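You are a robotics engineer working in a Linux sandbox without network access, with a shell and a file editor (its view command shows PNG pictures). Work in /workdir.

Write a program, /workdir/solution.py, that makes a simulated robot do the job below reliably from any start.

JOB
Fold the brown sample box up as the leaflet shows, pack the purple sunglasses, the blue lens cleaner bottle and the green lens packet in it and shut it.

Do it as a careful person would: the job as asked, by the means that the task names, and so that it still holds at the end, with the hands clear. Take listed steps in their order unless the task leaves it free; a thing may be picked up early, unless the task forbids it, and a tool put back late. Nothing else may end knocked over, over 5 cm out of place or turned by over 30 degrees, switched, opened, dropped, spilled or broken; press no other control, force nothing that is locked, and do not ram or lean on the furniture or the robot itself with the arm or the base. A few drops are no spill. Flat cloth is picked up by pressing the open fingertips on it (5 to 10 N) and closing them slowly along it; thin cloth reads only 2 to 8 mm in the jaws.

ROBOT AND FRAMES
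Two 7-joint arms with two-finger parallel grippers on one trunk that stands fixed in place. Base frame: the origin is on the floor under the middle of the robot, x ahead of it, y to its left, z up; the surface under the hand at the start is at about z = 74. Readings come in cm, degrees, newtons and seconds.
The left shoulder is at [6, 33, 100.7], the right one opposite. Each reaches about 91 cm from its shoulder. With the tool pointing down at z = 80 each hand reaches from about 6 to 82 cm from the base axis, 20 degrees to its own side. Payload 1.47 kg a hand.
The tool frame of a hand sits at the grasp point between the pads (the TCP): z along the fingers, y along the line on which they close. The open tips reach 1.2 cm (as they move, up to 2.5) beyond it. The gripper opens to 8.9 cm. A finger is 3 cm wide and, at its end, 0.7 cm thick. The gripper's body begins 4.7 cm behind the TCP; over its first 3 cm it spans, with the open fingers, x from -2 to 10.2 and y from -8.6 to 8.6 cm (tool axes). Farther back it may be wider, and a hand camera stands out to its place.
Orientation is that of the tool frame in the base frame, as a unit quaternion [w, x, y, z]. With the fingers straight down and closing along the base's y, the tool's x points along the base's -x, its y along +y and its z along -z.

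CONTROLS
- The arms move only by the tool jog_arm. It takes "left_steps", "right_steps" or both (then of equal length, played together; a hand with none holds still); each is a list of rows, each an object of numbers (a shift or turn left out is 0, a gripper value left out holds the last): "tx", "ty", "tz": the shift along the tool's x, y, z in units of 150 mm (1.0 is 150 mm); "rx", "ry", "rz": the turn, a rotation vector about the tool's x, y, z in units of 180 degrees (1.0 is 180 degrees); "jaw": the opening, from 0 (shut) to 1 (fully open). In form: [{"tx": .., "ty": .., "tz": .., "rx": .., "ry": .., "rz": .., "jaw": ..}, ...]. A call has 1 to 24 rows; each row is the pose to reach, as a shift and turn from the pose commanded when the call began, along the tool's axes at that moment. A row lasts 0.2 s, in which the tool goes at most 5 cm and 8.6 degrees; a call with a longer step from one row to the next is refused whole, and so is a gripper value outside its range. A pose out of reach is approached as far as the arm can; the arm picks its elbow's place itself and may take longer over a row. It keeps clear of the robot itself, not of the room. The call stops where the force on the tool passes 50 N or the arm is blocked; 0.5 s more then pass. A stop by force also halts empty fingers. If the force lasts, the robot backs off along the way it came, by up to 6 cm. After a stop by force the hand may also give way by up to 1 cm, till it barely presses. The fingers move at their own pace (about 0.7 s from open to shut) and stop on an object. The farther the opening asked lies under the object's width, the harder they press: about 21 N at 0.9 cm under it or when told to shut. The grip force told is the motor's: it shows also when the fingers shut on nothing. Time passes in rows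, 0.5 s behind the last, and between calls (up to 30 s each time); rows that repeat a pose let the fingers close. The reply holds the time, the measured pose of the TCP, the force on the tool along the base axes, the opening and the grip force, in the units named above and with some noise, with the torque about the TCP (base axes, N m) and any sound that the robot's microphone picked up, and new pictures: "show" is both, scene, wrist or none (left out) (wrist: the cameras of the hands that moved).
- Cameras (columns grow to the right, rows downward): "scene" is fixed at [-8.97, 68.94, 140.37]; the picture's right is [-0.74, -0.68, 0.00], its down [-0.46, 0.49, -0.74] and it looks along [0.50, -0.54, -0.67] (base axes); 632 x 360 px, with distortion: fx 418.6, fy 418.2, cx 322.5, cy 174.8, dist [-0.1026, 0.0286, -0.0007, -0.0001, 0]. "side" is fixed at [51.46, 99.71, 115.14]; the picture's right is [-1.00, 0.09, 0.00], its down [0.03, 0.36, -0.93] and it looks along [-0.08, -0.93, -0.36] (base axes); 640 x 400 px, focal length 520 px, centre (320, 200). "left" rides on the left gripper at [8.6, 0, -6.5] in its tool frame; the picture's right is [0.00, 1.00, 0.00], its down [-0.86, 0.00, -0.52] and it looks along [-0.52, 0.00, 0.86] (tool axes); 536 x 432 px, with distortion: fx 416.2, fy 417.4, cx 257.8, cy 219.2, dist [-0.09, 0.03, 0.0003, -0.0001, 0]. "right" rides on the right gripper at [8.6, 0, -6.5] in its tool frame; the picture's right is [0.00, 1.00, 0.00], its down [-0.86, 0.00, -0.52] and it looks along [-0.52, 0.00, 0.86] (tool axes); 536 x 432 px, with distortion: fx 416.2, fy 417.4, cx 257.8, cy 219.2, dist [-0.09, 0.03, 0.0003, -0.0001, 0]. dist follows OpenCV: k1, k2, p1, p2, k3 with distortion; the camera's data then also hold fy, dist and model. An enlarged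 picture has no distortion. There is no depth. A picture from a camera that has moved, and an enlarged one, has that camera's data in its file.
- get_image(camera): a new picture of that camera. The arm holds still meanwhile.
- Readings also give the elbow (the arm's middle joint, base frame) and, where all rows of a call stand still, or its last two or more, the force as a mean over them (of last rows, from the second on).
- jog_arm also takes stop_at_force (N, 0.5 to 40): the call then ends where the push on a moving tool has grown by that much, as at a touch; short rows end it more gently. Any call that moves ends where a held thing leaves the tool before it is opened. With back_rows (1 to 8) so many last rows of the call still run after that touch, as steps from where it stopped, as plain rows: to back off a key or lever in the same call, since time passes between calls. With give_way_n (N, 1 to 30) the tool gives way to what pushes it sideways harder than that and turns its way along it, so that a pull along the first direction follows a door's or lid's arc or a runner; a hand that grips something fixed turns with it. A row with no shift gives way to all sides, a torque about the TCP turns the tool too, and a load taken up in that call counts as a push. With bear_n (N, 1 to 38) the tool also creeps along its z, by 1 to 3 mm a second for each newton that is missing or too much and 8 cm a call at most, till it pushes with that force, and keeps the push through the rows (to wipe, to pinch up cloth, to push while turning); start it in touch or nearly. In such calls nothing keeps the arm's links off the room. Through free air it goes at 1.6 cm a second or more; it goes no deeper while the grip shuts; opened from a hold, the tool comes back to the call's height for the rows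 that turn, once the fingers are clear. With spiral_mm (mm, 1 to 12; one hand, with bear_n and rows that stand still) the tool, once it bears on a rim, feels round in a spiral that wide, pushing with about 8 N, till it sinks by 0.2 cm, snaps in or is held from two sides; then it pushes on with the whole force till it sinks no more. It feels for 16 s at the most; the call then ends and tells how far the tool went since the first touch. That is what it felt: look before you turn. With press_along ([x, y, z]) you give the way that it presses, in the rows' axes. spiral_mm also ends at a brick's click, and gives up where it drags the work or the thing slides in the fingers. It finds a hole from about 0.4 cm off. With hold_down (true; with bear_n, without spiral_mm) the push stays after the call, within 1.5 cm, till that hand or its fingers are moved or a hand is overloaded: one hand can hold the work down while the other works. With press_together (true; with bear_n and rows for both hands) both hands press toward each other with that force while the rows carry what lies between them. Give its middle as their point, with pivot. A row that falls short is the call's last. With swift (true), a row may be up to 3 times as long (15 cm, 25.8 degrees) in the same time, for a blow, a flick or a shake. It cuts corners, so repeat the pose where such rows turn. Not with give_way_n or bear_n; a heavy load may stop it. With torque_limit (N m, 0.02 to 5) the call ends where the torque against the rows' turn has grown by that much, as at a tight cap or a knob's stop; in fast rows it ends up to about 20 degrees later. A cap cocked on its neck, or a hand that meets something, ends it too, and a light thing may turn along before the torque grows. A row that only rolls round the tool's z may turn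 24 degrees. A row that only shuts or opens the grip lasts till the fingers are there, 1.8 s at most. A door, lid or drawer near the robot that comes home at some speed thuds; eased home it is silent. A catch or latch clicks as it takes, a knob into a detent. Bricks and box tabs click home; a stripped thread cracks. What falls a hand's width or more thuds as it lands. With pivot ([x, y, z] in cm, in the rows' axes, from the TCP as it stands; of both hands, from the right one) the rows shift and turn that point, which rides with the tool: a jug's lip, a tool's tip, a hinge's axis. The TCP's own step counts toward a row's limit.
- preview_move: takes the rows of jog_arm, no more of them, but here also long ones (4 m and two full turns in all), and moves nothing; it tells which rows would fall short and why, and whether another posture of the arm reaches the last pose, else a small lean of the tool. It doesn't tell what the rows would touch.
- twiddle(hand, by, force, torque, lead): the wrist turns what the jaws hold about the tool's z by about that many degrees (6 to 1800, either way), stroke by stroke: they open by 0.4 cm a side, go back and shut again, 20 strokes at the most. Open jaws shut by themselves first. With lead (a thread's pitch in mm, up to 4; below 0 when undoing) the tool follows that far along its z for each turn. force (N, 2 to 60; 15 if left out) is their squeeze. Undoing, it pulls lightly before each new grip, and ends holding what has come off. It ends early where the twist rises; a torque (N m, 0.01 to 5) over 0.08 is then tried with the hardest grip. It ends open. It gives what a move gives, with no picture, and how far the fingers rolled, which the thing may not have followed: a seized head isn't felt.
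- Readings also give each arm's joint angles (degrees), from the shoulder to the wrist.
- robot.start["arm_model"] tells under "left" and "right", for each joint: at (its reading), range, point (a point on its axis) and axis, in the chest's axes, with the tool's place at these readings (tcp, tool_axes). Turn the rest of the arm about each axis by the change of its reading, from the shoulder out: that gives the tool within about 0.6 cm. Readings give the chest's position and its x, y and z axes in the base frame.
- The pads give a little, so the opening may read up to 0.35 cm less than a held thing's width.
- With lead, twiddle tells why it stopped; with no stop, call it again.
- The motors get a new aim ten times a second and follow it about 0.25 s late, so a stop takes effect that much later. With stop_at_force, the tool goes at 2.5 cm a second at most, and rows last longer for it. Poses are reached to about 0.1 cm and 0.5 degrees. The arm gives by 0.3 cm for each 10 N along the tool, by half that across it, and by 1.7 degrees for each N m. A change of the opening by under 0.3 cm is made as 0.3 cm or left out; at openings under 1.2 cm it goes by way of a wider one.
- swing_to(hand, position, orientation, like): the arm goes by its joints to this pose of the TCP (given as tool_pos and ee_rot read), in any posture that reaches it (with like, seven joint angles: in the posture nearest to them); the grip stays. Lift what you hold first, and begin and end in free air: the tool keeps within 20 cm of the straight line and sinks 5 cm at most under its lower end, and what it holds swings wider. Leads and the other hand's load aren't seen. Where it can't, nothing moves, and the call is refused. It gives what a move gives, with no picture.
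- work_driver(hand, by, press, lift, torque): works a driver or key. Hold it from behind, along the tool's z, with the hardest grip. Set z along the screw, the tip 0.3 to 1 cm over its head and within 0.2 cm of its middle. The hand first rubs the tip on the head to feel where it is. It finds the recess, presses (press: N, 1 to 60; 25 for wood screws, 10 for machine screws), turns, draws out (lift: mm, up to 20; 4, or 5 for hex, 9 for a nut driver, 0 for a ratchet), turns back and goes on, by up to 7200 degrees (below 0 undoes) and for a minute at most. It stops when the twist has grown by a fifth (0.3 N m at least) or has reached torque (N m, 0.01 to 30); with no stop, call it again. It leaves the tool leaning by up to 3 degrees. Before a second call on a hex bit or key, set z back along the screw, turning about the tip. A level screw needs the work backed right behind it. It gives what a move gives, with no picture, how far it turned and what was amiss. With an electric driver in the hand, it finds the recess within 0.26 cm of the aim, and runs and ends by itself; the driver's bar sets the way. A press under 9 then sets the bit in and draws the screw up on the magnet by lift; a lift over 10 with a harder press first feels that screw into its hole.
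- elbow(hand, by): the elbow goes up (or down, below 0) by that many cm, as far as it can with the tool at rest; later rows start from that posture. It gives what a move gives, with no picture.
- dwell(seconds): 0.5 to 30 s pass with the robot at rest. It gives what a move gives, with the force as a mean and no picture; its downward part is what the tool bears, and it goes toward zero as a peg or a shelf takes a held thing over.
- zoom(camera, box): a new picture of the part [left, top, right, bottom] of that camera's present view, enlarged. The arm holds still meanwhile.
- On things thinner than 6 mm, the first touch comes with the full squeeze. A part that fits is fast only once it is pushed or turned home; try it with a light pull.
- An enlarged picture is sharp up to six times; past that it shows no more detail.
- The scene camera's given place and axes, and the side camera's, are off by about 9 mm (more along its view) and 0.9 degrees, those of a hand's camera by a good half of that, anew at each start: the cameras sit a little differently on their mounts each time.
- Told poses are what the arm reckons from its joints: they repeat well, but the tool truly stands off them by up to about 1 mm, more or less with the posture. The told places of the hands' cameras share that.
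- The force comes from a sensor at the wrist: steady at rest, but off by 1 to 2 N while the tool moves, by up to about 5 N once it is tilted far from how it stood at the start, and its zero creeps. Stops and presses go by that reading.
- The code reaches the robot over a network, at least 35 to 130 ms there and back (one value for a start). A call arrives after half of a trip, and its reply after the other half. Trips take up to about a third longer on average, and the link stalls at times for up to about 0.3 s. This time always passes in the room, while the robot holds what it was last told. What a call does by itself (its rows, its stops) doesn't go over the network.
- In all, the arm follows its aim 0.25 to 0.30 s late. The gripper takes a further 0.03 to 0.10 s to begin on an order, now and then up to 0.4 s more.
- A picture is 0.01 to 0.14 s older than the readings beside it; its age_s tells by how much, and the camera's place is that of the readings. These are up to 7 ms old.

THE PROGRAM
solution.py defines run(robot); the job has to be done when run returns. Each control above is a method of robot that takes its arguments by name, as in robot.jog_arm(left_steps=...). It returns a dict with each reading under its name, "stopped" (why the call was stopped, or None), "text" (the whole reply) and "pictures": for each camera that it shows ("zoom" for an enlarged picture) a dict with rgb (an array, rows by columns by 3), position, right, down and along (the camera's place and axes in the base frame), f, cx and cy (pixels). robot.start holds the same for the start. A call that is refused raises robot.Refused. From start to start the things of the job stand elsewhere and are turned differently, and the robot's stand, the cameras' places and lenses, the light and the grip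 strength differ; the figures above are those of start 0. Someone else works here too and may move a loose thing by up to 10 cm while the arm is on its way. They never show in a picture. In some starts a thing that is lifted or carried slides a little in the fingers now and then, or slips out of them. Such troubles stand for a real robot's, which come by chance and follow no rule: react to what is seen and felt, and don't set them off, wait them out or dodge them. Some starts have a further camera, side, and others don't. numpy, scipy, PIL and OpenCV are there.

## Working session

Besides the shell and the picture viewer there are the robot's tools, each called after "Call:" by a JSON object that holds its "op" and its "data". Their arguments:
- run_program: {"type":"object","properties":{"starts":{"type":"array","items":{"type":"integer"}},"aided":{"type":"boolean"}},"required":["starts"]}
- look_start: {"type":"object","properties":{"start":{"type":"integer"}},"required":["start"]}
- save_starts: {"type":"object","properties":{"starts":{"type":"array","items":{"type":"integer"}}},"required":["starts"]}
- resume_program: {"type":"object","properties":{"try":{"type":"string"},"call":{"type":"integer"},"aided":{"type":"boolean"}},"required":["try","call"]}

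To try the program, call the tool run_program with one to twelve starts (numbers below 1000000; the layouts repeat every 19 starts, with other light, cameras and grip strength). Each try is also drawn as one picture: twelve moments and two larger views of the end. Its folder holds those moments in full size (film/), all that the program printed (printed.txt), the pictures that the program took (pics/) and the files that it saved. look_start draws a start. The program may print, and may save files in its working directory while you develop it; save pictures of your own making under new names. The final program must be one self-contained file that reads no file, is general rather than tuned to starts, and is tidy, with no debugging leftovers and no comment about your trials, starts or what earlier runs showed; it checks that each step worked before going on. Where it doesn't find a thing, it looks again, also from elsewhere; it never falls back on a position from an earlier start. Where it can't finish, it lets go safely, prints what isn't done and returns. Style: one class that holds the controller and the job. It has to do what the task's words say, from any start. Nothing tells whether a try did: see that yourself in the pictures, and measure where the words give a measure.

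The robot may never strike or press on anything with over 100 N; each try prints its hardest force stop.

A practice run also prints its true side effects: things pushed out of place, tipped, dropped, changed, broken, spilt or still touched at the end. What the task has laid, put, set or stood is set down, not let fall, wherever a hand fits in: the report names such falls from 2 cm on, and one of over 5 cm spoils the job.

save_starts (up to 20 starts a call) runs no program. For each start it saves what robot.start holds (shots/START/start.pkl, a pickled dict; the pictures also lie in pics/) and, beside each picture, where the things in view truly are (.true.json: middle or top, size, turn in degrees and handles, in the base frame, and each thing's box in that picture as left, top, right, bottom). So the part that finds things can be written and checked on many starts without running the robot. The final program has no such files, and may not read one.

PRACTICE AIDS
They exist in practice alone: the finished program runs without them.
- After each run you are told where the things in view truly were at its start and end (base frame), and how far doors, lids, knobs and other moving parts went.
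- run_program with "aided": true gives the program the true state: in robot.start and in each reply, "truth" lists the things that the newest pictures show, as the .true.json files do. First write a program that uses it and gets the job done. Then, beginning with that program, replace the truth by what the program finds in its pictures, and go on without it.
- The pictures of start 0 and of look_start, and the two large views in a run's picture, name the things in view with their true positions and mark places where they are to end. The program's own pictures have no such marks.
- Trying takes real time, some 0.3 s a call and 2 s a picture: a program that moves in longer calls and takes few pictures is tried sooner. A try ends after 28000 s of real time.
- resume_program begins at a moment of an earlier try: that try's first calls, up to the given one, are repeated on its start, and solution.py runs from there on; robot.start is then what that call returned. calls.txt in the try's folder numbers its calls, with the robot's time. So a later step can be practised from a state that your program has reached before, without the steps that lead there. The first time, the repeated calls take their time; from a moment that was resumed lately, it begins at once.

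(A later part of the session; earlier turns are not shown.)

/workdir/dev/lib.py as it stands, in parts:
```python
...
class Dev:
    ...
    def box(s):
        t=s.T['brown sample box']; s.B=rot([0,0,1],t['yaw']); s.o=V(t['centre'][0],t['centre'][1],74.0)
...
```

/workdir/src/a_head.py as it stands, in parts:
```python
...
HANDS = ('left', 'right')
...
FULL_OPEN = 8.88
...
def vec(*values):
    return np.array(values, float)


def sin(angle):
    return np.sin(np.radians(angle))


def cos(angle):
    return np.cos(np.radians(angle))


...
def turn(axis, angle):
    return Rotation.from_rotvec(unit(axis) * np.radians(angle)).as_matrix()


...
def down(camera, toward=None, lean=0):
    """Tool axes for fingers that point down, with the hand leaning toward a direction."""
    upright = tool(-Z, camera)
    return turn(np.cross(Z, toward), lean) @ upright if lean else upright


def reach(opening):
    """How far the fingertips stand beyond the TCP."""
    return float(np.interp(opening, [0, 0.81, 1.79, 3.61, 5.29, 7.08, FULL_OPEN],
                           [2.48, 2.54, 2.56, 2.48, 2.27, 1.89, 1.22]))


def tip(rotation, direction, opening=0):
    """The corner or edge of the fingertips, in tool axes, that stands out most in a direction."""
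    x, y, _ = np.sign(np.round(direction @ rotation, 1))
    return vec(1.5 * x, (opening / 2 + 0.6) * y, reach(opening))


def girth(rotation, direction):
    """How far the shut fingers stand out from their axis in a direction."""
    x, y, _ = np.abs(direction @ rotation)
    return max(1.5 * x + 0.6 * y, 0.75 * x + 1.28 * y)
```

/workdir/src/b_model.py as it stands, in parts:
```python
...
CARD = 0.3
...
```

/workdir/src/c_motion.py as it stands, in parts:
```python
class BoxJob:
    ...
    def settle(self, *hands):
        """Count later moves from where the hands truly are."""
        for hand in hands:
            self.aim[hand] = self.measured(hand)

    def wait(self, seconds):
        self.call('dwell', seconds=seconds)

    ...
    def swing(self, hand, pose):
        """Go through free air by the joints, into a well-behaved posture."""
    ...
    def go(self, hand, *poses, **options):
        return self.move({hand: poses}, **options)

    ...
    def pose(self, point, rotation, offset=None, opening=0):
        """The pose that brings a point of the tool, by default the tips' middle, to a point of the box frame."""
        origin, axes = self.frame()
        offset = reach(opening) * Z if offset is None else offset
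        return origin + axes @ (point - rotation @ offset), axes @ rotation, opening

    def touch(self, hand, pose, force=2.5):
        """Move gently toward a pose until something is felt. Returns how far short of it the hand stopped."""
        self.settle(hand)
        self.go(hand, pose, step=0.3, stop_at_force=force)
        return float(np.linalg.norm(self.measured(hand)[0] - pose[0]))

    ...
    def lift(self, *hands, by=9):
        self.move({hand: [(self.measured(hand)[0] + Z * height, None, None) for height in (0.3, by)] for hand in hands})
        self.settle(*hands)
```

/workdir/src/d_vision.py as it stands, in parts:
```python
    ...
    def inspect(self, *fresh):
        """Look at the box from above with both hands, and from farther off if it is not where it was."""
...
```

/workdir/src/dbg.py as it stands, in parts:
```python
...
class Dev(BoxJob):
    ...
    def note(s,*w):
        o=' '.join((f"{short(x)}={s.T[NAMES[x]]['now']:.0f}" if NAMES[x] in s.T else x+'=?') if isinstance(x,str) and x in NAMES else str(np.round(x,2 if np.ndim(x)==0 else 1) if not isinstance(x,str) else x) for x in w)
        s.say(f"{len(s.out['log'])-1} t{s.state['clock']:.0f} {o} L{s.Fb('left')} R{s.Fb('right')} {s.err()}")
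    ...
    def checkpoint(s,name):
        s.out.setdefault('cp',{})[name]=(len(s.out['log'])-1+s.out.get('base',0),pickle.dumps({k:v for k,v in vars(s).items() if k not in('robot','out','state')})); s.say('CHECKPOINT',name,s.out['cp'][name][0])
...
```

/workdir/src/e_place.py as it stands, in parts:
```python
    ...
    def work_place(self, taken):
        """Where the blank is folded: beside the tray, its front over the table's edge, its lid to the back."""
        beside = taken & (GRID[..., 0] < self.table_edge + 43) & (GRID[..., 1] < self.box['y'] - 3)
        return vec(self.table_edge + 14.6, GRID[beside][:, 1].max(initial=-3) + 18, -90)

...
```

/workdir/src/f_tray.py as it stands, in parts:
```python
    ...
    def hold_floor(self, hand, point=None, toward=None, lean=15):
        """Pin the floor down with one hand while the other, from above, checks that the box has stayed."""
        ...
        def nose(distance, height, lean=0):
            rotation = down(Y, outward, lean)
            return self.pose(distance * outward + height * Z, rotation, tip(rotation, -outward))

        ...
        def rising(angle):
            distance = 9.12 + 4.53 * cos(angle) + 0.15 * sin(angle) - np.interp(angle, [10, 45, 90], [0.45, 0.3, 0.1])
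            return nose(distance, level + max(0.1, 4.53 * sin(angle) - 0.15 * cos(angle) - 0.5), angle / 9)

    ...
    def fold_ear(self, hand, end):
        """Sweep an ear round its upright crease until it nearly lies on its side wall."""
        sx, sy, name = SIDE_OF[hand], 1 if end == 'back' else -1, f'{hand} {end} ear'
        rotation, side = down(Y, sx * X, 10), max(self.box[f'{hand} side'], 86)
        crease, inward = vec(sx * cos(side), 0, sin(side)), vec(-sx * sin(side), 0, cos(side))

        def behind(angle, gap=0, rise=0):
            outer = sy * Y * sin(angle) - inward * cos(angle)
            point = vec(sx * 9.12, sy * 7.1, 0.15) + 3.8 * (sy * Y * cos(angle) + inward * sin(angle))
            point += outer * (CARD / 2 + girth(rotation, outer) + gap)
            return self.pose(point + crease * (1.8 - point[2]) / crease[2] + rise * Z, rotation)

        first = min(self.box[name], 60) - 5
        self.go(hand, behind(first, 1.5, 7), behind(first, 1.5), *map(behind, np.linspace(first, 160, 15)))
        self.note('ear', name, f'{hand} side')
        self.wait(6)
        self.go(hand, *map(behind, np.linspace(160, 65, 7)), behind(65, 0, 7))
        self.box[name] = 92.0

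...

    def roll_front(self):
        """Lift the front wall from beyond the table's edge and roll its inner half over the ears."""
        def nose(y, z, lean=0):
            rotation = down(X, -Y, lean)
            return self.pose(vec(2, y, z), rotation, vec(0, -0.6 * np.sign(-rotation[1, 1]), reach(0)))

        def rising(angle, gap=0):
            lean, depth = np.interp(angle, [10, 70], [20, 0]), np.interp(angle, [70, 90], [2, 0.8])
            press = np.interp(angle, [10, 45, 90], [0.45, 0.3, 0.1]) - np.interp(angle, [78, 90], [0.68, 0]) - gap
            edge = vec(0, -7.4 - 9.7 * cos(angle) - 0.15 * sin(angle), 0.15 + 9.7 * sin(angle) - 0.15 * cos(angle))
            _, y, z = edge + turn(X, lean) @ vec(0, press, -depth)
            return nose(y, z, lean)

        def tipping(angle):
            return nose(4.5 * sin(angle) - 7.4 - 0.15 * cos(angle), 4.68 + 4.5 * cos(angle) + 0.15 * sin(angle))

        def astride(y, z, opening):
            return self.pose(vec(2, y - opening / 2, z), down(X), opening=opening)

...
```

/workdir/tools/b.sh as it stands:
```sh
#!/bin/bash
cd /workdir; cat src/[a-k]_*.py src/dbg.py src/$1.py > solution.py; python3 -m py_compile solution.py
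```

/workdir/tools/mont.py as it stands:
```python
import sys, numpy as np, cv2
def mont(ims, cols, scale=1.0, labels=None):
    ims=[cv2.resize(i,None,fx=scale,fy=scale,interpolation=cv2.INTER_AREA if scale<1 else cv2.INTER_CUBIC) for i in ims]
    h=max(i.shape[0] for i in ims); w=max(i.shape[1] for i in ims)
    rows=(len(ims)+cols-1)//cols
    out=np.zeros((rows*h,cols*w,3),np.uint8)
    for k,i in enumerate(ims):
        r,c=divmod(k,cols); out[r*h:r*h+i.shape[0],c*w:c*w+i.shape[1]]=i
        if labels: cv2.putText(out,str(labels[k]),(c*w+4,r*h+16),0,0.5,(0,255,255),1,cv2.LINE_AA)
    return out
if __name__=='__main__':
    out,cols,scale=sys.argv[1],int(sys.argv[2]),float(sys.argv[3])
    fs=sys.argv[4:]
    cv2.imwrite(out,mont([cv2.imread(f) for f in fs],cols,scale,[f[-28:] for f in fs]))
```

```bash
cd /workdir && cat dev/lid.py dev/e13.py dev/close.py dev/e16.py dev/model.py
```

```text
LID=('back wall','lid','left lid wing','right lid wing','lid flap')
def chain(b,g,s):
    """point s along the lid, lid direction, inner normal"""
    e=V(0,cos(b+g),sin(b+g)); return V(0,7.4+4.52*cos(b),0.15+4.52*sin(b))+s*e,e,V(0,-e[2],e[1])
def thick(R,m):
    mx,my=abs(m@R[:,0]),abs(m@R[:,1]); return 0.15+max(1.5*mx+0.6*my,0.75*mx+1.28*my)
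def wingpose(d,sx,th=0,b=88,bt=88,deep=2.5,w=0,lean=20,back=0):
    """rear pad 'back' behind the wing, tip 'deep' under its top edge"""
    p=chain(b,0,12.0)[0]; _,e,n=chain(bt,0,0); a=sx*X*cos(th)+n*sin(th); m=n*cos(th)-sx*X*sin(th)
    R=frame(-(e*cos(lean)+a*sin(lean)),-a)
    return d.pose(p+sx*8.7*X+a*2.9-e*deep+m*(max(w/2-0.15,0)-back),R,(0,0,ext(w)),w/8.88)
def wing(d,h,sx,pr,top=118):
    W=lambda *a,**k:wingpose(d,sx,*a,**k)
    d.swing(h,*W(0,38,65,-5,8))
    d.move(**{h:[W(0,38,65,3.6,8)]+[W(0,b,np.interp(b,[38,80],[65,88]),np.interp(b,[45,88],[4.2,2.5]),8) for b in (46,54,62,70,79,88)]}); pr('swept')
    d.move(**{h:[W(w=w) for w in (6.5,5,3.5,2,0,0)]}); pr('pinched')
    for tt in ((3,8,15,30,45,60),(75,90,105,top)):
        d.move(**{h:[W(t) for t in tt]}); pr(tt[-1])
    d.look('d',size=200,at=(0,10,13))
    d.move(**{h:[W(t) for t in (100,80,60)]}); d.move(**{h:[W(60,w=4,back=1.85)]*2+[W(60,deep=-7,w=4,back=1.85)]}); pr('free')
def squeezepose(d,sx,th=180,w=None,b=88,bt=88,s=10.3,away=0,r=2.6,x0=0,cam=X):
    """sx=0: flap. Rear pad's corner r inside the crease, front pad's corner r out on the flap"""
    _,eb,_=chain(b,0,0); _,e,n=chain(bt,0,0); f=(180-th)/2; o=sx*X if sx else e
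    g=o*sin(f)+n*cos(f); t=o*cos(f)-n*sin(f)
    if w is None: w=2*r*sin(f)+0.3*cos(f)
    if sx:
        R=frame(-(e*cos(25)+t*sin(25)),-t); q=chain(b,0,s)[0]+o*(8.7-r)+away*(o+eb); xo=1.5
    else:
        R=frame(-(t*cos(40)-X*sin(40)),-t); q=chain(b,0,s+3.47-r)[0]+X*x0+away*(eb-X*0.6); xo=1.5
    return d.pose(q-n*0.15+g*w/2,R,(xo,0,ext(w)),w/8.88)
def squeeze(d,h,sx,pr,top=178,wait=5,b0=30,**k):
    S=lambda *a,**kk:squeezepose(d,sx,*a,**kk,**k); s0=8.8 if sx else 9.3
    p,R,j=S(180,8,b0,b0+28,s0,away=7)
    d.swing(h,p+Z*4,R,j)
    d.move(**{h:[(p,R,j),S(180,8,b0,b0+28,s0)]+[S(180,8,b,np.interp(b,[b0,80],[b0+28,88]),np.interp(b,[40,88],[s0,10.3])) for b in np.linspace(b0+8,88,7)]}); pr('swept')
    d.move(**{h:[S(t,w) for t,w in ((130,8),(80,7.5),(50,7),(42,6),(42,5.2))]}); pr('set')
    for tt in ((50,60,70,80,90),(100,110,120,130,140),(150,160,170,top,top)):
        d.move(**{h:[S(t) for t in tt]}); pr(tt[-1])
    d.look(f's{sx}',size=200,at=(0,10,13)); d.wait(wait)
    d.move(**{h:[S(180,w) for w in (2,3.5,5,6.5)]+[S(180,6.5,b,np.interp(b,[b0,80],[b0+28,88]),10.3) for b in (75,60,45,b0)]+[S(180,6.5,b0,b0+28,10.3,away=6)]}); pr('free')
def flappose(d,b=88,bt=88,deep=2.9,w=0,back=0,x0=0,cam=X):
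    _,e,n=chain(bt,0,0); R=frame(-(e*cos(30)-X*sin(30)),-e)
    return d.pose(chain(b,0,13.77)[0]+X*(x0+min(deep,0))+e*(3.66-deep-0.3)+n*(max(w/2-0.15,0)-back),R,(1.5,0,ext(w)),w/8.88)
def flap(d,h,pr,b0=30,low=35,top=138,**k):
    F=lambda *a,**kk:flappose(d,*a,**kk,**k)
    d.swing(h,*F(b0+8,b0+32,-4,8))
    d.move(**{h:[F(b0,b0+28,-1,8,1.5),F(b0,b0+28,3.6,8)]+[F(b,np.interp(b,[b0,80],[b0+28,88]),np.interp(b,[40,88],[4.0,2.7]),8) for b in np.linspace(b0+8,88,7)]}); pr('swept')
    d.move(**{h:[F(w=w,deep=2.7) for w in (6.5,5,3.5,2,0,0)]}); pr('pinched')
    G=lambda u,**kk:F(88+(low-88)*u,88+(top-88)*u,**{'deep':2.7,**kk})
    for uu in ((0.03,0.08,0.15,0.3,0.45,0.6),(0.7,0.8,0.9,1)):
        d.move(**{h:[G(u) for u in uu]}); pr(uu[-1])
    d.look('f',size=200,at=(0,14,10))
    H=lambda **kk:F(low+5,low+55,**{'deep':2.7,**kk})
    d.move(**{h:[H()]}); d.move(**{h:[H(w=4,back=1.85)]*2+[H(deep=-7,w=4,back=1.85)]}); pr('free')
FING=np.array([(sx*a,sy*b,z) for sx in(1,-1) for sy in(1,-1) for a,b,zs in((1.5,0.6,np.linspace(-1.7,2.5,15)),(0.75,1.28,np.linspace(-2.4,1.6,15))) for z in zs])-V(0,0,2.5)
def pushpose(d,b,g,s,gapn=0,x=-5.5,t=62):
    R=frame(V(sin(t),0,-cos(t)),Z); p,e,n=chain(b,g,s); F=FING@R.T; F=F[F[:,0]+x>-8.85]
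    c=F.mean(0); q=p+X*x-n*((F@n).max()+0.15+gapn)-e*(c@e)
    return d.pose(q,R,(0,0,2.5),0)
def corner(d,Q,a,w,lean=50,x0=0.5,off=(0,0,0)):
    """rear pad's deepest corner at Q, tool axis (tip to body) at a degrees from +Y"""
    t=V(0,cos(a),sin(a)); g=V(0,-t[2],t[1]); R=frame(-(t*cos(lean)-X*sin(lean)),-t)
    return d.pose(Q+X*x0+g*w/2+V(*off),R,(1.5,0,ext(w)),w/8.88)
def onlid(b,g,s):
    p,e,n=chain(b,g,s); return p-n*0.15
def vee(d,g,th,s=10,r=2.3,**k):
    Q=onlid(90.5,g,s); f=90.5+g+th; P=chain(90.5,g,13.77)[0]+r*V(0,cos(f),sin(f))+0.15*V(0,sin(f),-cos(f)); v=P-Q
    return corner(d,Q,np.degrees(np.arctan2(v[2],v[1]))%360-90,np.linalg.norm(v),**k)
def main(d):
    def pr(tag): print(tag,d.Fb('left').round(0),d.Fb('right').round(0),d.ang(*LID),d.last['left_width'],d.last['right_width'],d.extra()[:100])
    d.look('a',size=200,at=(0,10,13))
    squeeze(d,'left',-1,pr)
    d.up('right',12); d.move(right=d.pose((18,0,20),down(Y)))
    d.swing('left',*d.pose((-10,-2,20),down(-X,-X,10),j=0))
    d.hold('left',(-2.5,-1),down(-X,-X,22))
    wing(d,'right',1,pr)
    squeeze(d,'right',1,pr)
    d.up('left',12); d.move(left=d.pose((-18,0,20),down(Y)))
    d.swing('right',*d.pose((10,-2,20),down(X,X,10),j=0))
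    d.hold('right',(2.5,-1),down(X,X,22))
    flap(d,'left',pr,x0=-3,cam=-X)
    squeeze(d,'left',0,pr,x0=-3,cam=-X,b0=25)
def lidtouch(d,b,g,s,x,a,lam,w,gapn=0):
    """front finger against the lid's outer face"""
    t=V(0,cos(a),sin(a)); R=frame(-(t*cos(lam)-X*sin(lam)),t); p,e,n=chain(b,g,s)
    sg=np.sign(R[:,1]@V(0,-t[2],t[1])); tip=V(0,sg*w/2,ext(w))
    F=(cloud(w)['f+' if sg>0 else 'f-']-tip)@R.T; F=F[F[:,0]+x>-8.85]
    h=F@n; k=np.exp((h-h.max())/0.25); c=(F*k[:,None]).sum(0)/k.sum()
    return d.pose(p+X*x-n*(h.max()+0.15+gapn)-e*(c@e),R,tip,w/8.88)
def main(d):
    def pr(tag): print(tag,d.Fb('left').round(0),d.Fb('right').round(0),d.ang('back wall','lid','lid flap'),d.extra()[:100])
    d.up('right',10); d.box(); K=dict(wing=100,flap=50)
    d.move(left=d.pose((-20,18,24),down(Y,-X,30),j=0))
    RH=down(-Y,-Y,33); H=lambda z,y=0:d.pose((1,-7.55+y,4.83+z),RH,(-0.3,0,ext(4)),4/8.88)
    d.swing('right',*H(8,-2)); d.move(right=[H(1.5),H(0.5)]); d.move(right=[H(-0.1)]*2,step=0.3)
    d.move(right=[(None,None)]*6,bear_n=15,hold_down=True,press_along=[float(v) for v in -(d.B@RH)[2]]); pr('hold')
    P=lambda b,g,*a,**k:lidtouch(d,b,g,*a,**k)
    p,R,j=P(26,0,7,-5.5,90,62,0); d.swing('left',p+d.B@V(-10,0,5),R,0); d.move(left=[(p+d.B@V(-7,0,0),R),(p,R)]); pr('under')
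    d.move(left=[P(b,0,s,-5.5,90,62,0) for b,s in zip(np.linspace(33,90,7),np.linspace(7,8,7))]); pr('up')
    d.move(left=[P(91,*a) for a in ((10,8,-5.5,84,61,0),(18,8,-5.5,74,60,0),(24,7.8,-5,64,57,0),(30,7.5,-4,58,54,0),(34,7.2,-2.5,55,50,0),(38,7,-1,55,48,0),(40,6.8,0,50,48,2),(42,6.6,0.5,48,48,4),(44,6.5,1,47,48,6),(46,6.5,1,47,48,7.6))]); pr('46')
    for g in (46,55,60,63): check(d,f'H{g}',H(0),back=90,lid=g,**K)
    d.move(left=[P(90.5,g,6.5,1,a,48,7.6) for g,a in ((52,50),(57,52),(61,54))]); pr('61')
    d.look('b',size=160,at=(0,0,5))
    S=lambda y,z,t=0,w=4:d.pose((1,y,z),down(-Y,-Y,t),(-1.5,0,ext(w)),w/8.88)
    d.move(right=[H(0.6),H(1,-3)]); d.sync('right'); pr('let go')
    d.move(left=[P(90.5,g,6.5,1,a,48,7.6) for g,a in ((66,55),(70.5,57))]); pr('70')
    d.move(right=[S(-10,6.8)]); d.look('c',size=160,at=(0,0,5))
    for L in (((-9.3,6.6),(-8.4,5.85)),((-7.6,5.2),),((-6.8,5.1),),((-6.1,5.1),)):
        d.move(right=[S(*a) for a in L],step=0.5); pr(L[-1])
    d.look('d',size=160,at=(0,0,5))
    for g,a,y in ((76,60,-6.2),(80,63,-6.5),(84,66,-6.7)):
        d.move(left=[P(90.5,g,6.5,1,a,48,7.4)],right=[S(y,5.1)],step=0.2); pr(g)
    d.move(right=[S(-7.5,5.2),S(-12,6)]); pr('out')
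    d.move(left=[P(90.5,g,6.5,1,a,48,7.4) for g,a in ((87,68),(90,70),(92,70))]); pr('pressed')
    d.move(left=[P(90.5,90,6.2,1,70,48,7.8,k) for k in (0.5,1.5,8)]); pr('released')
    d.wait(10); pr('end'); d.look('e',size=160,at=(0,0,5)); d.shot('r','right')
def panels(side=90,ear=90,front=90,top=82,inner=98,back=0,lid=0,wing=0,flap=0,**k):
    """name -> (origin, along hinge, outward, polygon)"""
    def child(par,at,h,o,a):
        O,U,W=par; N=np.cross(U,W); O=O+U*at[0]+W*at[1]; H=U*h[0]+W*h[1]; D=U*o[0]+W*o[1]
        return O,H,D*cos(a)+N*sin(a)
    sym=lambda *p:[(x,y) for x,y in p]+[(-x,y) for x,y in p[::-1]]
    F=(Z*0.15,X,Y); P={'floor':(*F,sym((9.12,-7.4),(9.12,7.4)))}
    for sx,n in ((1,'r'),(-1,'l')):
        S=child(F,(sx*9.12,0),(0,-sx),(sx,0),k.get('side'+n,side)); P['side'+n]=(*S,sym((7.1,0),(7.1,4.53)))
        for sy,m in ((1,'b'),(-1,'f')):
            e=-sx*sy; E=child(S,(e*7.1,0),(0,-e),(e,0),k.get('ear'+n+m,ear))
            P['ear'+n+m]=(*E,[(-e*x,y) for x,y in ((0.3,0),(4.35,0),(4.35,4.6),(3.2,5.9),(0.3,5.9))])
    A=child(F,(0,-7.4),(-1,0),(0,-1),front); P['front']=(*A,sym((9.12,0),(9.12,4.53)))
    A=child(A,(0,4.53),(1,0),(0,1),top); P['top']=(*A,sym((8.8,0),(8.8,0.7)))
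    A=child(A,(0,0.7),(1,0),(0,1),inner); P['inner']=(*A,sym((8.8,0),(8.55,4.47)))
    A=child(F,(0,7.4),(1,0),(0,1),back); P['back']=(*A,sym((8.9,0),(8.9,4.52)))
    A=child(A,(0,4.52),(1,0),(0,1),lid); P['lid']=(*A,sym((8.7,0),(8.7,13.77)))
    P['flap']=(*child(A,(0,13.77),(1,0),(0,1),flap),sym((8.2,0),(7.05,3.66)))
    for sx,n in ((1,'r'),(-1,'l')):
        P['wing'+n]=(*child(A,(sx*8.7,0),(0,-sx),(sx,0),k.get('wing'+n,wing)),[(-sx*s,t) for s,t in ((0.48,0),(13.08,0),(11.78,3.6),(4.48,3.6),(2.58,2.6),(0.98,1.3))])
    return P
def block(x,y,z,st=0.4):
    ax=[np.linspace(a,b,max(2,int(abs(b-a)/st)+2)) for a,b in (x,y,z)]
    G=np.stack(np.meshgrid(*ax,indexing='ij'),-1); m=np.ones(G.shape[:3],bool); m[1:-1,1:-1,1:-1]=False
    return G[m]
def cloud(w):
    e=ext(w); k=5.2+3.4*w/8.9; C={}
    for sg,n in ((1,'+'),(-1,'-')):
        C['f'+n]=np.concatenate([block((-1.5,1.5),(sg*w/2,sg*(w/2+0.6)),(e-4.2,e),0.25),block((-.75,.75),(sg*w/2,sg*(w/2+1.28)),(e-4.2,e-0.9),0.25)])
        C['k'+n]=np.concatenate([block((-1.3,1.3),(sg*w/2,sg*(w/2+2.2)),(-3.5,e-5)),block((-1.3,1.3),(0,sg*k),(-5.5,-3.5))])
    C['body']=block((-2.5,2.5),(-5.2,5.2),(-13,-4.6),0.7); C['bb']=block((-5.5,-2.5),(-1.8,1.8),(-11.5,-7.5),0.7); C['cam']=block((6.8,10.4),(-1.5,1.5),(-8.8,-4.8),0.7)
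    return C
def slab(P,pan):
    O,U,W,poly=pan; q=P-O; u=np.stack([q@U,q@W],1); h=np.abs(q@np.cross(U,W))-0.15
    a=np.array(poly,float); b=np.roll(a,-1,0); n=np.stack([(b-a)[:,1],(a-b)[:,0]],1); n/=np.linalg.norm(n,axis=1)[:,None]+1e-9
    if ((a.mean(0)-a)*n).sum()>0: n=-n
    e=(u@n.T-(a*n).sum(1)).max(1)
    return np.where((e>0)&(h>0),np.hypot(e,h),np.maximum(e,h))
def check(d,tag,pose,near=0.8,w=None,**ang):
    if type(d.r).__name__!='Mock': return pose
    import sys
    p,R,j=pose; w=j*8.88 if w is None else w; o=[]
    for cn,c in cloud(w).items():
        P=((c@R.T+p)-d.o)@d.B
        if P[:,2].min()<near: o.append(f'{cn}:table {P[:,2].min():.1f}')
        for pn,pan in panels(**ang).items():
            s=slab(P,pan); i=s.argmin()
            if s[i]<near: o.append(f'{cn}:{pn} {s[i]:.1f}'+(f'@{P[i].round(1)}'.replace(' ]',']') if s[i]<0.1 else ''))
    print(tag,'; '.join(o),file=sys.stderr); return pose
```

```bash
cd /workdir && time python3 tools/mock2.py '34,15;34,23;44,15;44,25' inspect fold_sides fold_ears fold_front; cat tools/off.py tools/pics.py
```

```text
== 34,15 81 calls 193 s
   fold_ear:719<fold_ears:743 limit ('left', array([  8., -65.,  -5., 181.,   6.,  63.,   4.]))
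   fold_ear:719<fold_ears:743 short ('left', array([  8., -49.,  -0., 181.,  15.,  40.,  -4.]), np.float64(5.2))
   fold_ear:722<fold_ears:743 limit ('left', array([ -9., -46.,  53., 180.,  66.,  48., -17.]))
   roll_front:778<fold_front:812 short ('right', array([108.,   7., -21., 127., -24.,  48., 175.]), np.float64(6.3))
   roll_front:778<fold_front:812 limit ('right', array([ 26.,  -1.,  52., 130., -19.,  49., 175.]))
   roll_front:778<fold_front:812 table ('right', np.float64(0.8), np.str_('kn'))
== 34,23 81 calls 193 s
   fold_ear:719<fold_ears:743 limit ('left', array([ -6., -54., -23., 181., -12.,  54., -12.]))
   fold_ear:719<fold_ears:743 short ('left', array([ 10., -56., -49., 181., -40.,  50.,   8.]), np.float64(3.5))
   fold_ear:722<fold_ears:743 limit ('left', array([ 36., -70., -75., 181., -67.,  64.,  35.]))
   fold_ear:722<fold_ears:743 short ('left', array([ 36., -70., -75., 181., -67.,  64.,  35.]), np.float64(0.8))
   roll_front:778<fold_front:812 limit ('right', array([ 61.,  12.,  15., 112., -19.,  55., 175.]))
   roll_front:778<fold_front:812 short ('right', array([ 96.,  14., -17., 113., -14.,  52., 175.]), np.float64(1.0))
   roll_front:778<fold_front:812 ped ('right', (-1.2, 'bb', 'ped'))
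   roll_front:778<fold_front:812 table ('right', np.float64(0.8), np.str_('kn'))
   roll_front:780<fold_front:812 ped ('right', (-0.1, 'w3', 'ped'))
   roll_front:780<fold_front:812 limit ('right', array([124.,  44., -40., 111.,  12.,  34., 172.]))
   roll_front:783<fold_front:812 ped ('right', (-0.1, 'w3', 'ped'))
   roll_front:783<fold_front:812 limit ('right', array([124.,  43., -41., 111.,  12.,  34., 171.]))
== 44,15 81 calls 193 s
   roll_front:778<fold_front:812 limit ('right', array([ 59.,   7.,  12., 125., -26.,  45., 175.]))
   roll_front:778<fold_front:812 short ('right', array([101.,   9., -26., 126., -23.,  43., 175.]), np.float64(2.2))
   roll_front:778<fold_front:812 table ('right', np.float64(0.8), np.str_('kn'))
== 44,25 81 calls 193 s
   roll_front:778<fold_front:812 limit ('right', array([ 57.,  22.,  15., 101., -25.,  55., 175.]))
   roll_front:778<fold_front:812 short ('right', array([ 80.,  23.,  -7., 102., -18.,  51., 175.]), np.float64(0.2))
   roll_front:778<fold_front:812 ped ('right', (1.5, 'w3', 'ped'))
   roll_front:778<fold_front:812 table ('right', np.float64(0.8), np.str_('kn'))
   roll_front:780<fold_front:812 limit ('right', array([ 99.,  43., -26., 103.,  -3.,  33., 173.]))
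   roll_front:783<fold_front:812 limit ('right', array([ 99.,  43., -26., 103.,  -3.,  33., 172.]))
"""offline helpers"""
import pickle,glob,sys,time
sys.path.insert(0,'/workdir/tools'); from mont import mont
exec(''.join(open(f).read() for f in sorted(glob.glob('/workdir/src/[a-k]_*.py'))))
np.set_printoptions(precision=2,suppress=True,linewidth=170)
def runs(g): return sorted(glob.glob('/workdir/runs/'+g),key=lambda s:(s.split('/')[-1][:3],int(s.split('start')[-1])))
class Off(BoxJob):
    def __init__(s,run):
        s.o=pickle.load(open(run+'/out.pkl','rb')); s.n=int(run.split('start')[-1])
        class R: start=pickle.load(open(f'/workdir/shots/{s.n%19}/start.pkl','rb'))
        super().__init__(R)
    def view(s,i):
        p=s.o['pics'][i]; s.call=lambda *a,**k:{'pictures':{p['camera']:p}}; v=s.look(p['camera']); v['truth']=p['truth']; return v
    def overlay(s,v,search=3,k=2):
        im=cv2.resize(np.clip(v['rgb'],0,255).astype(np.uint8)[:,:,::-1],None,fx=k,fy=k,interpolation=cv2.INTER_CUBIC)
        P=lambda q:tuple(int(round((c+0.5)*k-0.5)) for c in q)
        for q in s.outline(v)[2]: cv2.circle(im,P(q),1,(0,0,255),-1)
        m=s.match_edges(v,search)
        if m:
            for q in m['targets']: cv2.circle(im,P(q),1,(255,0,0),-1)
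        return im
def save(ims,cols,scale=1,labels=None): cv2.imwrite('/workdir/tmp/v.png',mont(ims,cols,scale,labels))
"""pics.py RUNGLOB cols scale [regex on 'camera:tag'] [slice]"""
import sys,pickle,cv2,glob,re
sys.path.insert(0,'/workdir/tools')
from mont import mont
ims=[];ls=[]
for run in sorted(glob.glob(f'/workdir/runs/{sys.argv[1]}'),key=lambda s:int(s.split('start')[-1])):
    o=pickle.load(open(run+'/out.pkl','rb'))
    for i,p in enumerate(o['pics']):
        l=f"{run.split('start')[-1]}#{i} {p['camera']}:{p['tag']}"
        if re.search(sys.argv[4] if len(sys.argv)>4 else '.',l): ims.append(p['rgb'][:,:,::-1].copy()); ls.append(l)
if len(sys.argv)>5: s=eval('slice('+sys.argv[5]+')'); ims=ims[s]; ls=ls[s]
cv2.imwrite('/workdir/tmp/v.png',mont(ims,int(sys.argv[2]),float(sys.argv[3]),ls)); print(len(ims))
real	0m7.305s
user	0m7.095s
sys	0m0.100s
```

```bash
cd /workdir && python3 - <<'E'
s=open('src/f_tray.py').read()
old=s[s.index("        rotation, side = down(Y, sx * X, 10), max("):s.index("        first = min(self.box[name], 60) - 5")]
new='''        side = max(self.box[f'{hand} side'], 86)
        crease, inward = vec(sx * cos(side), 0, sin(side)), vec(-sx * sin(side), 0, cos(side))

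        def behind(angle, gap=0, rise=0):
            rotation = turn(-X, np.interp(angle, [20, 130], [22 * (sy < 0), 0])) @ down(Y, sx * X, 10)
            outer = sy * Y * sin(angle) - inward * cos(angle)
            point = vec(sx * 9.12, sy * 7.1, 0.15) + 3.8 * (sy * Y * cos(angle) + inward * sin(angle))
            point += outer * (CARD / 2 + girth(rotation, outer) + gap)
            return self.pose(point + crease * (1.8 - point[2]) / crease[2] + rise * Z, rotation)

'''
s=s.replace(old,new)
old=s[s.index("        def nose(y, z, lean=0):\n            rotation = down(X, -Y, lean)"):s.index("        def astride(")]
new='''        def rising(angle, gap=0):
            lean, roll = np.interp(angle, [10, 70], [22, 0]), np.interp(angle, [35, 78], [90, 0])
            rotation, normal = turn(X, lean) @ down(turn(Z, roll) @ X, X, lean / 2), turn(X, lean) @ Y
            edge = vec(2 + lean / 10, -7.4 - 9.7 * cos(angle) - 0.15 * sin(angle), 0.15 + 9.7 * sin(angle) - 0.15 * cos(angle))
            press = np.interp(angle, [10, 45, 78, 90], [0.45, 0.3, 0.15, 0.78]) - gap
            depth = np.interp(angle, [70, 90], [2, 0.8])
            return self.pose(edge + normal * (press - girth(rotation, normal)) + depth * rotation[:, 2], rotation)

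        def tipping(angle):
            return self.pose(vec(2, 4.5 * sin(angle) - 8 - 0.15 * cos(angle), 4.68 + 4.5 * cos(angle) + 0.15 * sin(angle)), down(X))

'''
s=s.replace(old,new)
open('src/f_tray.py','w').write(s)
E
python3 tools/mock2.py '34,15;34,24;44,15;44,25' inspect fold_sides fold_ears fold_front
```

```text
== 34,15 81 calls 196 s
   roll_front:781<fold_front:810 limit ('right', array([ 27.,  18.,  44., 121., -17.,  47., 172.]))
   roll_front:787<fold_front:810 limit ('right', array([ 30.,  29.,  37., 119., -26.,  40., 174.]))
   roll_front:789<fold_front:810 limit ('right', array([ 30.,  29.,  37., 119., -26.,  40., 174.]))
   roll_front:790<fold_front:810 limit ('right', array([ 30.,  29.,  37., 119., -26.,  40., 174.]))
   lift:344<fold_front:811 limit ('right', array([ 30.,  29.,  37., 119., -26.,  40., 174.]))
   press_rim:798<fold_front:812 limit ('right', array([ 30.,  29.,  37., 119., -26.,  40., 174.]))
   press_rim:800<fold_front:812 limit ('right', array([ 30.,  29.,  37., 119., -26.,  40., 174.]))
   press_rim:802<fold_front:812 limit ('right', array([ 30.,  29.,  37., 119., -26.,  40., 174.]))
   press_rim:806<fold_front:812 limit ('right', array([ 30.,  29.,  37., 119., -26.,  40., 174.]))
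   fold_front:813 limit ('right', array([ 30.,  29.,  37., 119., -26.,  40., 174.]))
   lift:344<fold_front:814 limit ('right', array([ 30.,  28.,  37., 119., -26.,  41., 174.]))
== 34,24 81 calls 196 s
   fold_ear:720<fold_ears:744 limit ('left', array([  9., -27.,  -8., 178.,  12.,  30.,  -9.]))
   fold_ear:723<fold_ears:744 limit ('left', array([  9., -27.,  -9., 178.,  13.,  29.,  -9.]))
   roll_front:776<fold_front:810 ped ('right', (2.2, 'body', 'ped'))
   roll_front:781<fold_front:810 limit ('right', array([ 49.,  31.,  28., 100., -17.,  54., 174.]))
   roll_front:787<fold_front:810 limit ('right', array([ 48.,  39.,  24.,  98., -20.,  48., 172.]))
   roll_front:789<fold_front:810 limit ('right', array([ 49.,  39.,  24.,  98., -20.,  47., 172.]))
   roll_front:790<fold_front:810 limit ('right', array([ 49.,  39.,  24.,  98., -20.,  47., 172.]))
   lift:344<fold_front:811 limit ('right', array([ 49.,  39.,  24.,  98., -20.,  47., 172.]))
   press_rim:798<fold_front:812 limit ('right', array([ 49.,  39.,  24.,  98., -20.,  47., 172.]))
   press_rim:800<fold_front:812 limit ('right', array([ 49.,  39.,  24.,  98., -20.,  47., 172.]))
   press_rim:802<fold_front:812 limit ('right', array([ 49.,  39.,  24.,  98., -20.,  47., 172.]))
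   press_rim:806<fold_front:812 limit ('right', array([ 49.,  39.,  24.,  98., -20.,  47., 172.]))
   fold_front:813 limit ('right', array([ 49.,  39.,  24.,  98., -20.,  47., 172.]))
   lift:344<fold_front:814 limit ('right', array([ 48.,  39.,  24.,  98., -20.,  48., 172.]))
== 44,15 81 calls 196 s
== 44,25 81 calls 196 s
```

View /workdir/start0/pics/000_side.png

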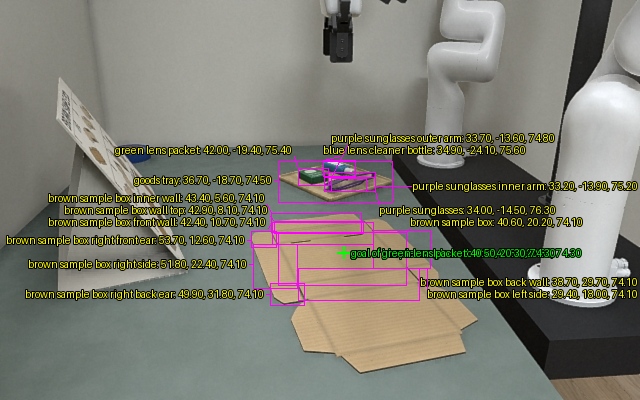

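```bash
cd /workdir && ls shots/0/pics shots/2/pics; python3 - <<'E'
import pickle,cv2,numpy as np
ims=[]
for n in (0,2):
    s=pickle.load(open(f'shots/{n}/start.pkl','rb'))
    for k in ('scene','side'):
        if k in s['pictures']:
            p=s['pictures'][k]; im=cv2.resize(np.clip(p['rgb'].astype(float)**0.6*255**0.4,0,255).astype(np.uint8)[:,:,::-1],None,fx=1,fy=1)
            A=np.array([p['right'],p['down'],p['along']]).T
            for x,c in ((12,(255,0,0)),(16,(0,255,0)),(20,(0,0,255))):
                for y in range(-45,46,3):
                    l=(np.array([x,y,74.])-p['position'])@A
                    if l[2]>1: cv2.circle(im,(int(p['cx']+p['f']*l[0]/l[2]),int(p['cy']+p['f']*l[1]/l[2])),1,c,-1)
            ims.append(cv2.copyMakeBorder(im,0,400-im.shape[0],0,640-im.shape[1],0))
while len(ims)<4: ims.append(ims[0]*0)
cv2.imwrite('tmp/v.png',np.vstack([np.hstack(ims[:2]),np.hstack(ims[2:4])]))
E
```

```text
shots/0/pics:
000_left.json
000_left.png
000_left.true.json
000_right.json
000_right.png
000_right.true.json
000_scene.json
000_scene.png
000_scene.true.json
000_side.json
000_side.png
000_side.true.json

shots/2/pics:
000_left.json
000_left.png
000_left.true.json
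000_right.json
000_right.png
000_right.true.json
000_scene.json
000_scene.png
000_scene.true.json
000_side.json
000_side.png
000_side.true.json
```

View /workdir/tmp/v.png

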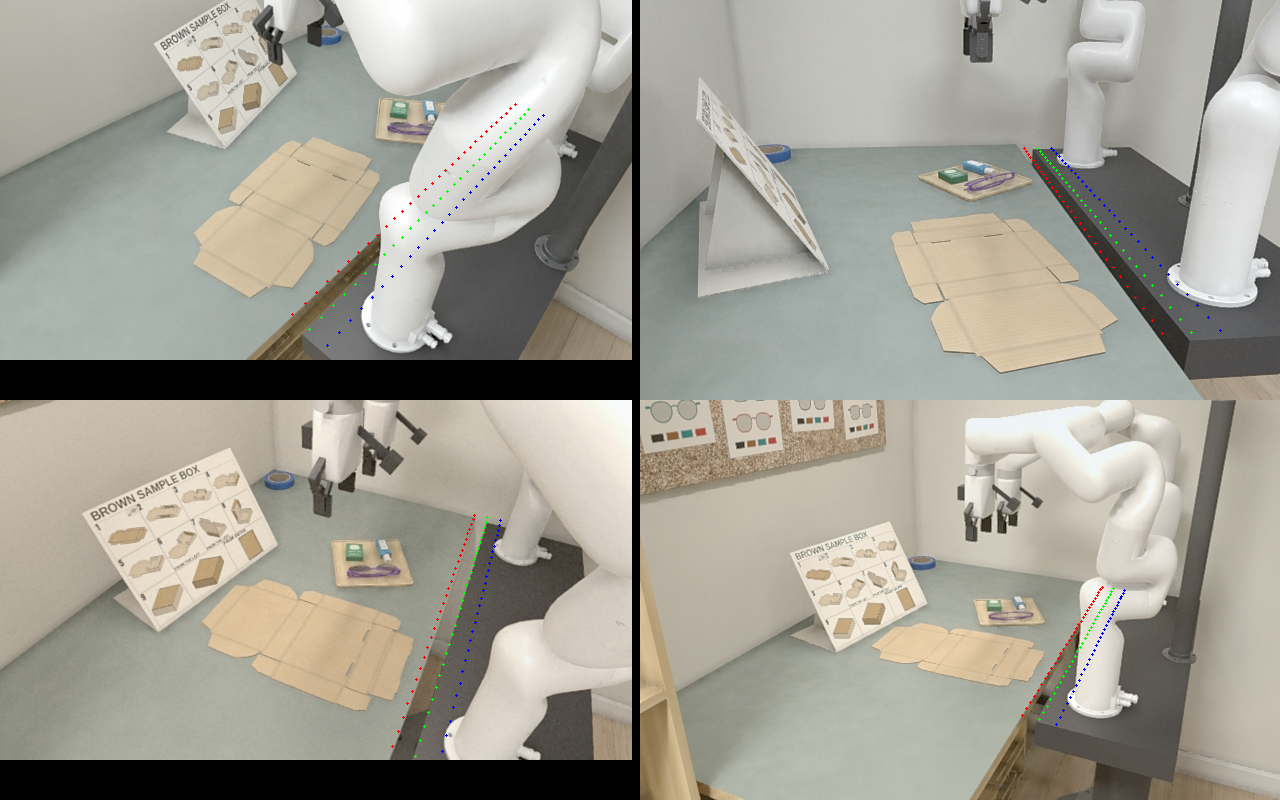

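```bash
cd /workdir
python3 - <<'E'
s=open('src/f_tray.py').read()
s=s[:s.index("    def roll_front(self):")]+'''    def lift_front(self):
        """Raise the front panels by their edge, which lies just beyond the table's, with one finger's pad."""
        def pad(angle, gap=0, rise=0):
            rotation = down(-X, -Y, np.interp(angle, [0, 15], [8, 14]))
            press, depth = np.interp(angle, [10, 45, 90], [0.55, 0.35, 0.1]) - gap, np.interp(angle, [20, 70], [0.75, 1.2])
            edge = vec(4, press - 7.4 - 9.7 * cos(angle) - 0.15 * sin(angle), 0.15 + 9.7 * sin(angle) + rise)
            return self.pose(edge, rotation, vec(0, -FULL_OPEN / 2, reach(FULL_OPEN) - depth), FULL_OPEN)

        first = self.box['front']
        self.swing('right', pad(first, 1.1, 12))
        self.go('right', pad(first, 1.1, 1.5))
        rise = self.touch('right', pad(first, 1.1), 2)
        self.go('right', pad(first, 1.1, rise), pad(first, 0, rise), step=0.3)
        self.note('set', rise, 'front', 'rim', 'inner')
        self.go('right', *[pad(first + angle, 0, rise) for angle in (0.5, 1, 1.8, 2.8, 4, 6, 9, 13, 18)])
        self.note('rising', 'front', 'rim', 'inner')
        self.go('right', *map(pad, np.linspace(first + 24, 78, 8)))
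        self.note('risen', 'front', 'rim', 'inner')
        self.wait(3)
        self.go('right', *map(pad, (70, 60, 50, 40)), pad(35, 2), pad(35, 2, 8))
        self.box['front'] = 40.0

    def roll_front(self):
        """Stand the front wall up, roll its inner half over the ears and pinch the two together."""
        def fingers(y, z, opening=0):
            return self.pose(vec(5, y - opening / 2, z), down(-X), opening=opening)

        def rising(angle, gap=0, rise=0):
            press = np.interp(angle, [10, 45, 75, 90], [0.4, 0.3, 0.17, 0.78]) - gap
            return fingers(press - 8.68 - 9.7 * cos(angle) - 0.15 * sin(angle),
                           9.7 * sin(angle) - 0.15 * cos(angle) - np.interp(angle, [60, 90], [2, 0.7]) + rise)

        def tipping(angle):
            return fingers(4.5 * sin(angle) - 8 - 0.15 * cos(angle), 4.68 + 4.5 * cos(angle) + 0.15 * sin(angle))

        def lowering(angle):
            y = -6.7 + 3.2 * cos(angle) + 0.15 * sin(angle)
            return fingers(y, 4.68 - 3.2 * sin(angle) + 0.15 * cos(angle), 7.55 + y + np.interp(angle, [0, 30, 60], [0.6, 0.3, 0]))

        names = ('front', 'rim', 'inner', 'left side', 'left front ear', 'right side', 'right front ear')
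        first = self.box['front'] - 4
        self.swing('right', rising(first, 2, 10))
        self.go('right', rising(first, 2), *map(rising, np.linspace(first, 75, 6)), *map(rising, (80, 85, 90)))
        self.note('risen', *names)
        self.go('right', *map(tipping, (8, 15, 22, 30, 40, 50, 60, 70, 78)))
        self.note('tipped', *names)
        self.go('right', *[fingers(-3.55, 5.75, opening) for opening in (1.2, 2.4, 3.6, 4.8, 4.8)])
        for part in ((0, 10, 20, 30), (40, 50), (60, 70, 80)):
            self.go('right', *map(lowering, part))
            self.note('low', *names)
        self.go('right', *[fingers(-6.55, 1.5, 1)] * 3)
        self.go('right', (None, None, 0))
        self.note('pinch', *names, self.opening('right'))

    def press_rim(self):
        """Press the pinched front wall's rim and ease the pinch, so that the tabs go into their slots."""
        rotation = down(Y, -X, 50)
        above = self.pose(vec(-15, -3, 10), rotation)
        rim = [self.pose(vec(x, -6.8, z), rotation, tip(rotation, -Z))
               for x, z in ((-11, 7), (-7, 5.6), (-7, 4.7), (-7, 4.4), (-7, 4.1))]
        self.go('left', above, *rim[:2])
        self.settle('left')
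        self.go('left', *rim[2:], step=0.2)
        for opening in (1.3, 1.6, 0, 1.3):
            self.go('right', *[(None, None, opening)] * 3)
            self.note('ease', self.clicks, 'front', 'rim', 'inner')
            if self.clicks >= 2:
                break
        self.go('left', *rim[1::-1], above)

    def fold_front(self):
        for _ in range(4):
            self.hold_floor('left', vec(-3.5, 4.5, 0), vec(-1, 1, 0), 30)
            self.lift_front()
            self.lift('left', by=14)
            self.inspect('front')
            if self.box['front'] > 22:
                break
        else:
            raise RuntimeError('the front wall could not be raised')
        self.hold_floor('left', vec(-3.5, 4.5, 0), vec(-1, 1, 0), 30)
        self.roll_front()
        self.lift('left')
        self.press_rim()
        self.go('right', (None, None, 3.6))
        self.lift(*HANDS, by=10)
        self.box.update({'front': 89.5, 'rim': 81, 'inner': 98, 'left side': 89, 'right side': 89,
                         'left front ear': 90, 'right front ear': 90})
        self.locked |= {'rim', 'inner', 'left side', 'right side', 'left front ear', 'right front ear'}
        self.inspect('front')

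'''
open('src/f_tray.py','w').write(s)
s=open('src/e_place.py').read()
s=s.replace("self.table_edge + 14.6","self.table_edge + 15.6")
open('src/e_place.py','w').write(s)
E
python3 - <<'E'
import sys; sys.argv=['x']; __name__='m'
exec(open('/workdir/src/a_head.py').read())
print(down(-X,-Y,8).round(2))
E
python3 tools/mock2.py '35,15;35,24;45,15;45,25' inspect fold_sides fold_ears fold_front
```

```text
[[-1.    0.    0.  ]
 [ 0.    0.99  0.14]
 [ 0.    0.14 -0.99]]
== 35,15 91 calls 224 s
   press_rim:813<fold_front:836 gap (1.7, 'f', 'cam')
   press_rim:815<fold_front:836 gap (1.8, 'f', 'cam')
   press_rim:821<fold_front:836 gap (1.7, 'f', 'cam')
== 35,24 91 calls 225 s
   roll_front:794<fold_front:834 ped ('right', (1.9, 'cam', 'ped'))
   roll_front:795<fold_front:834 ped ('right', (1.9, 'cam', 'ped'))
   press_rim:813<fold_front:836 gap (1.7, 'f', 'cam')
   press_rim:815<fold_front:836 gap (1.8, 'f', 'cam')
   press_rim:821<fold_front:836 gap (1.7, 'f', 'cam')
== 45,15 91 calls 224 s
   press_rim:813<fold_front:836 gap (1.7, 'f', 'cam')
   press_rim:815<fold_front:836 gap (1.8, 'f', 'cam')
   press_rim:821<fold_front:836 gap (1.7, 'f', 'cam')
== 45,25 91 calls 225 s
   press_rim:813<fold_front:836 gap (1.7, 'f', 'cam')
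   press_rim:815<fold_front:836 gap (1.8, 'f', 'cam')
   press_rim:821<fold_front:836 gap (1.7, 'f', 'cam')
```

```bash
cd /workdir && cat > src/t3.py <<'E'
def main(d):
    for st in ('lay_out','fold_sides','fold_ears','fold_front'):
        d.tag=st; getattr(d,st)(); d.checkpoint(st)
E
tools/b.sh t3
```

```text
(no output)
```

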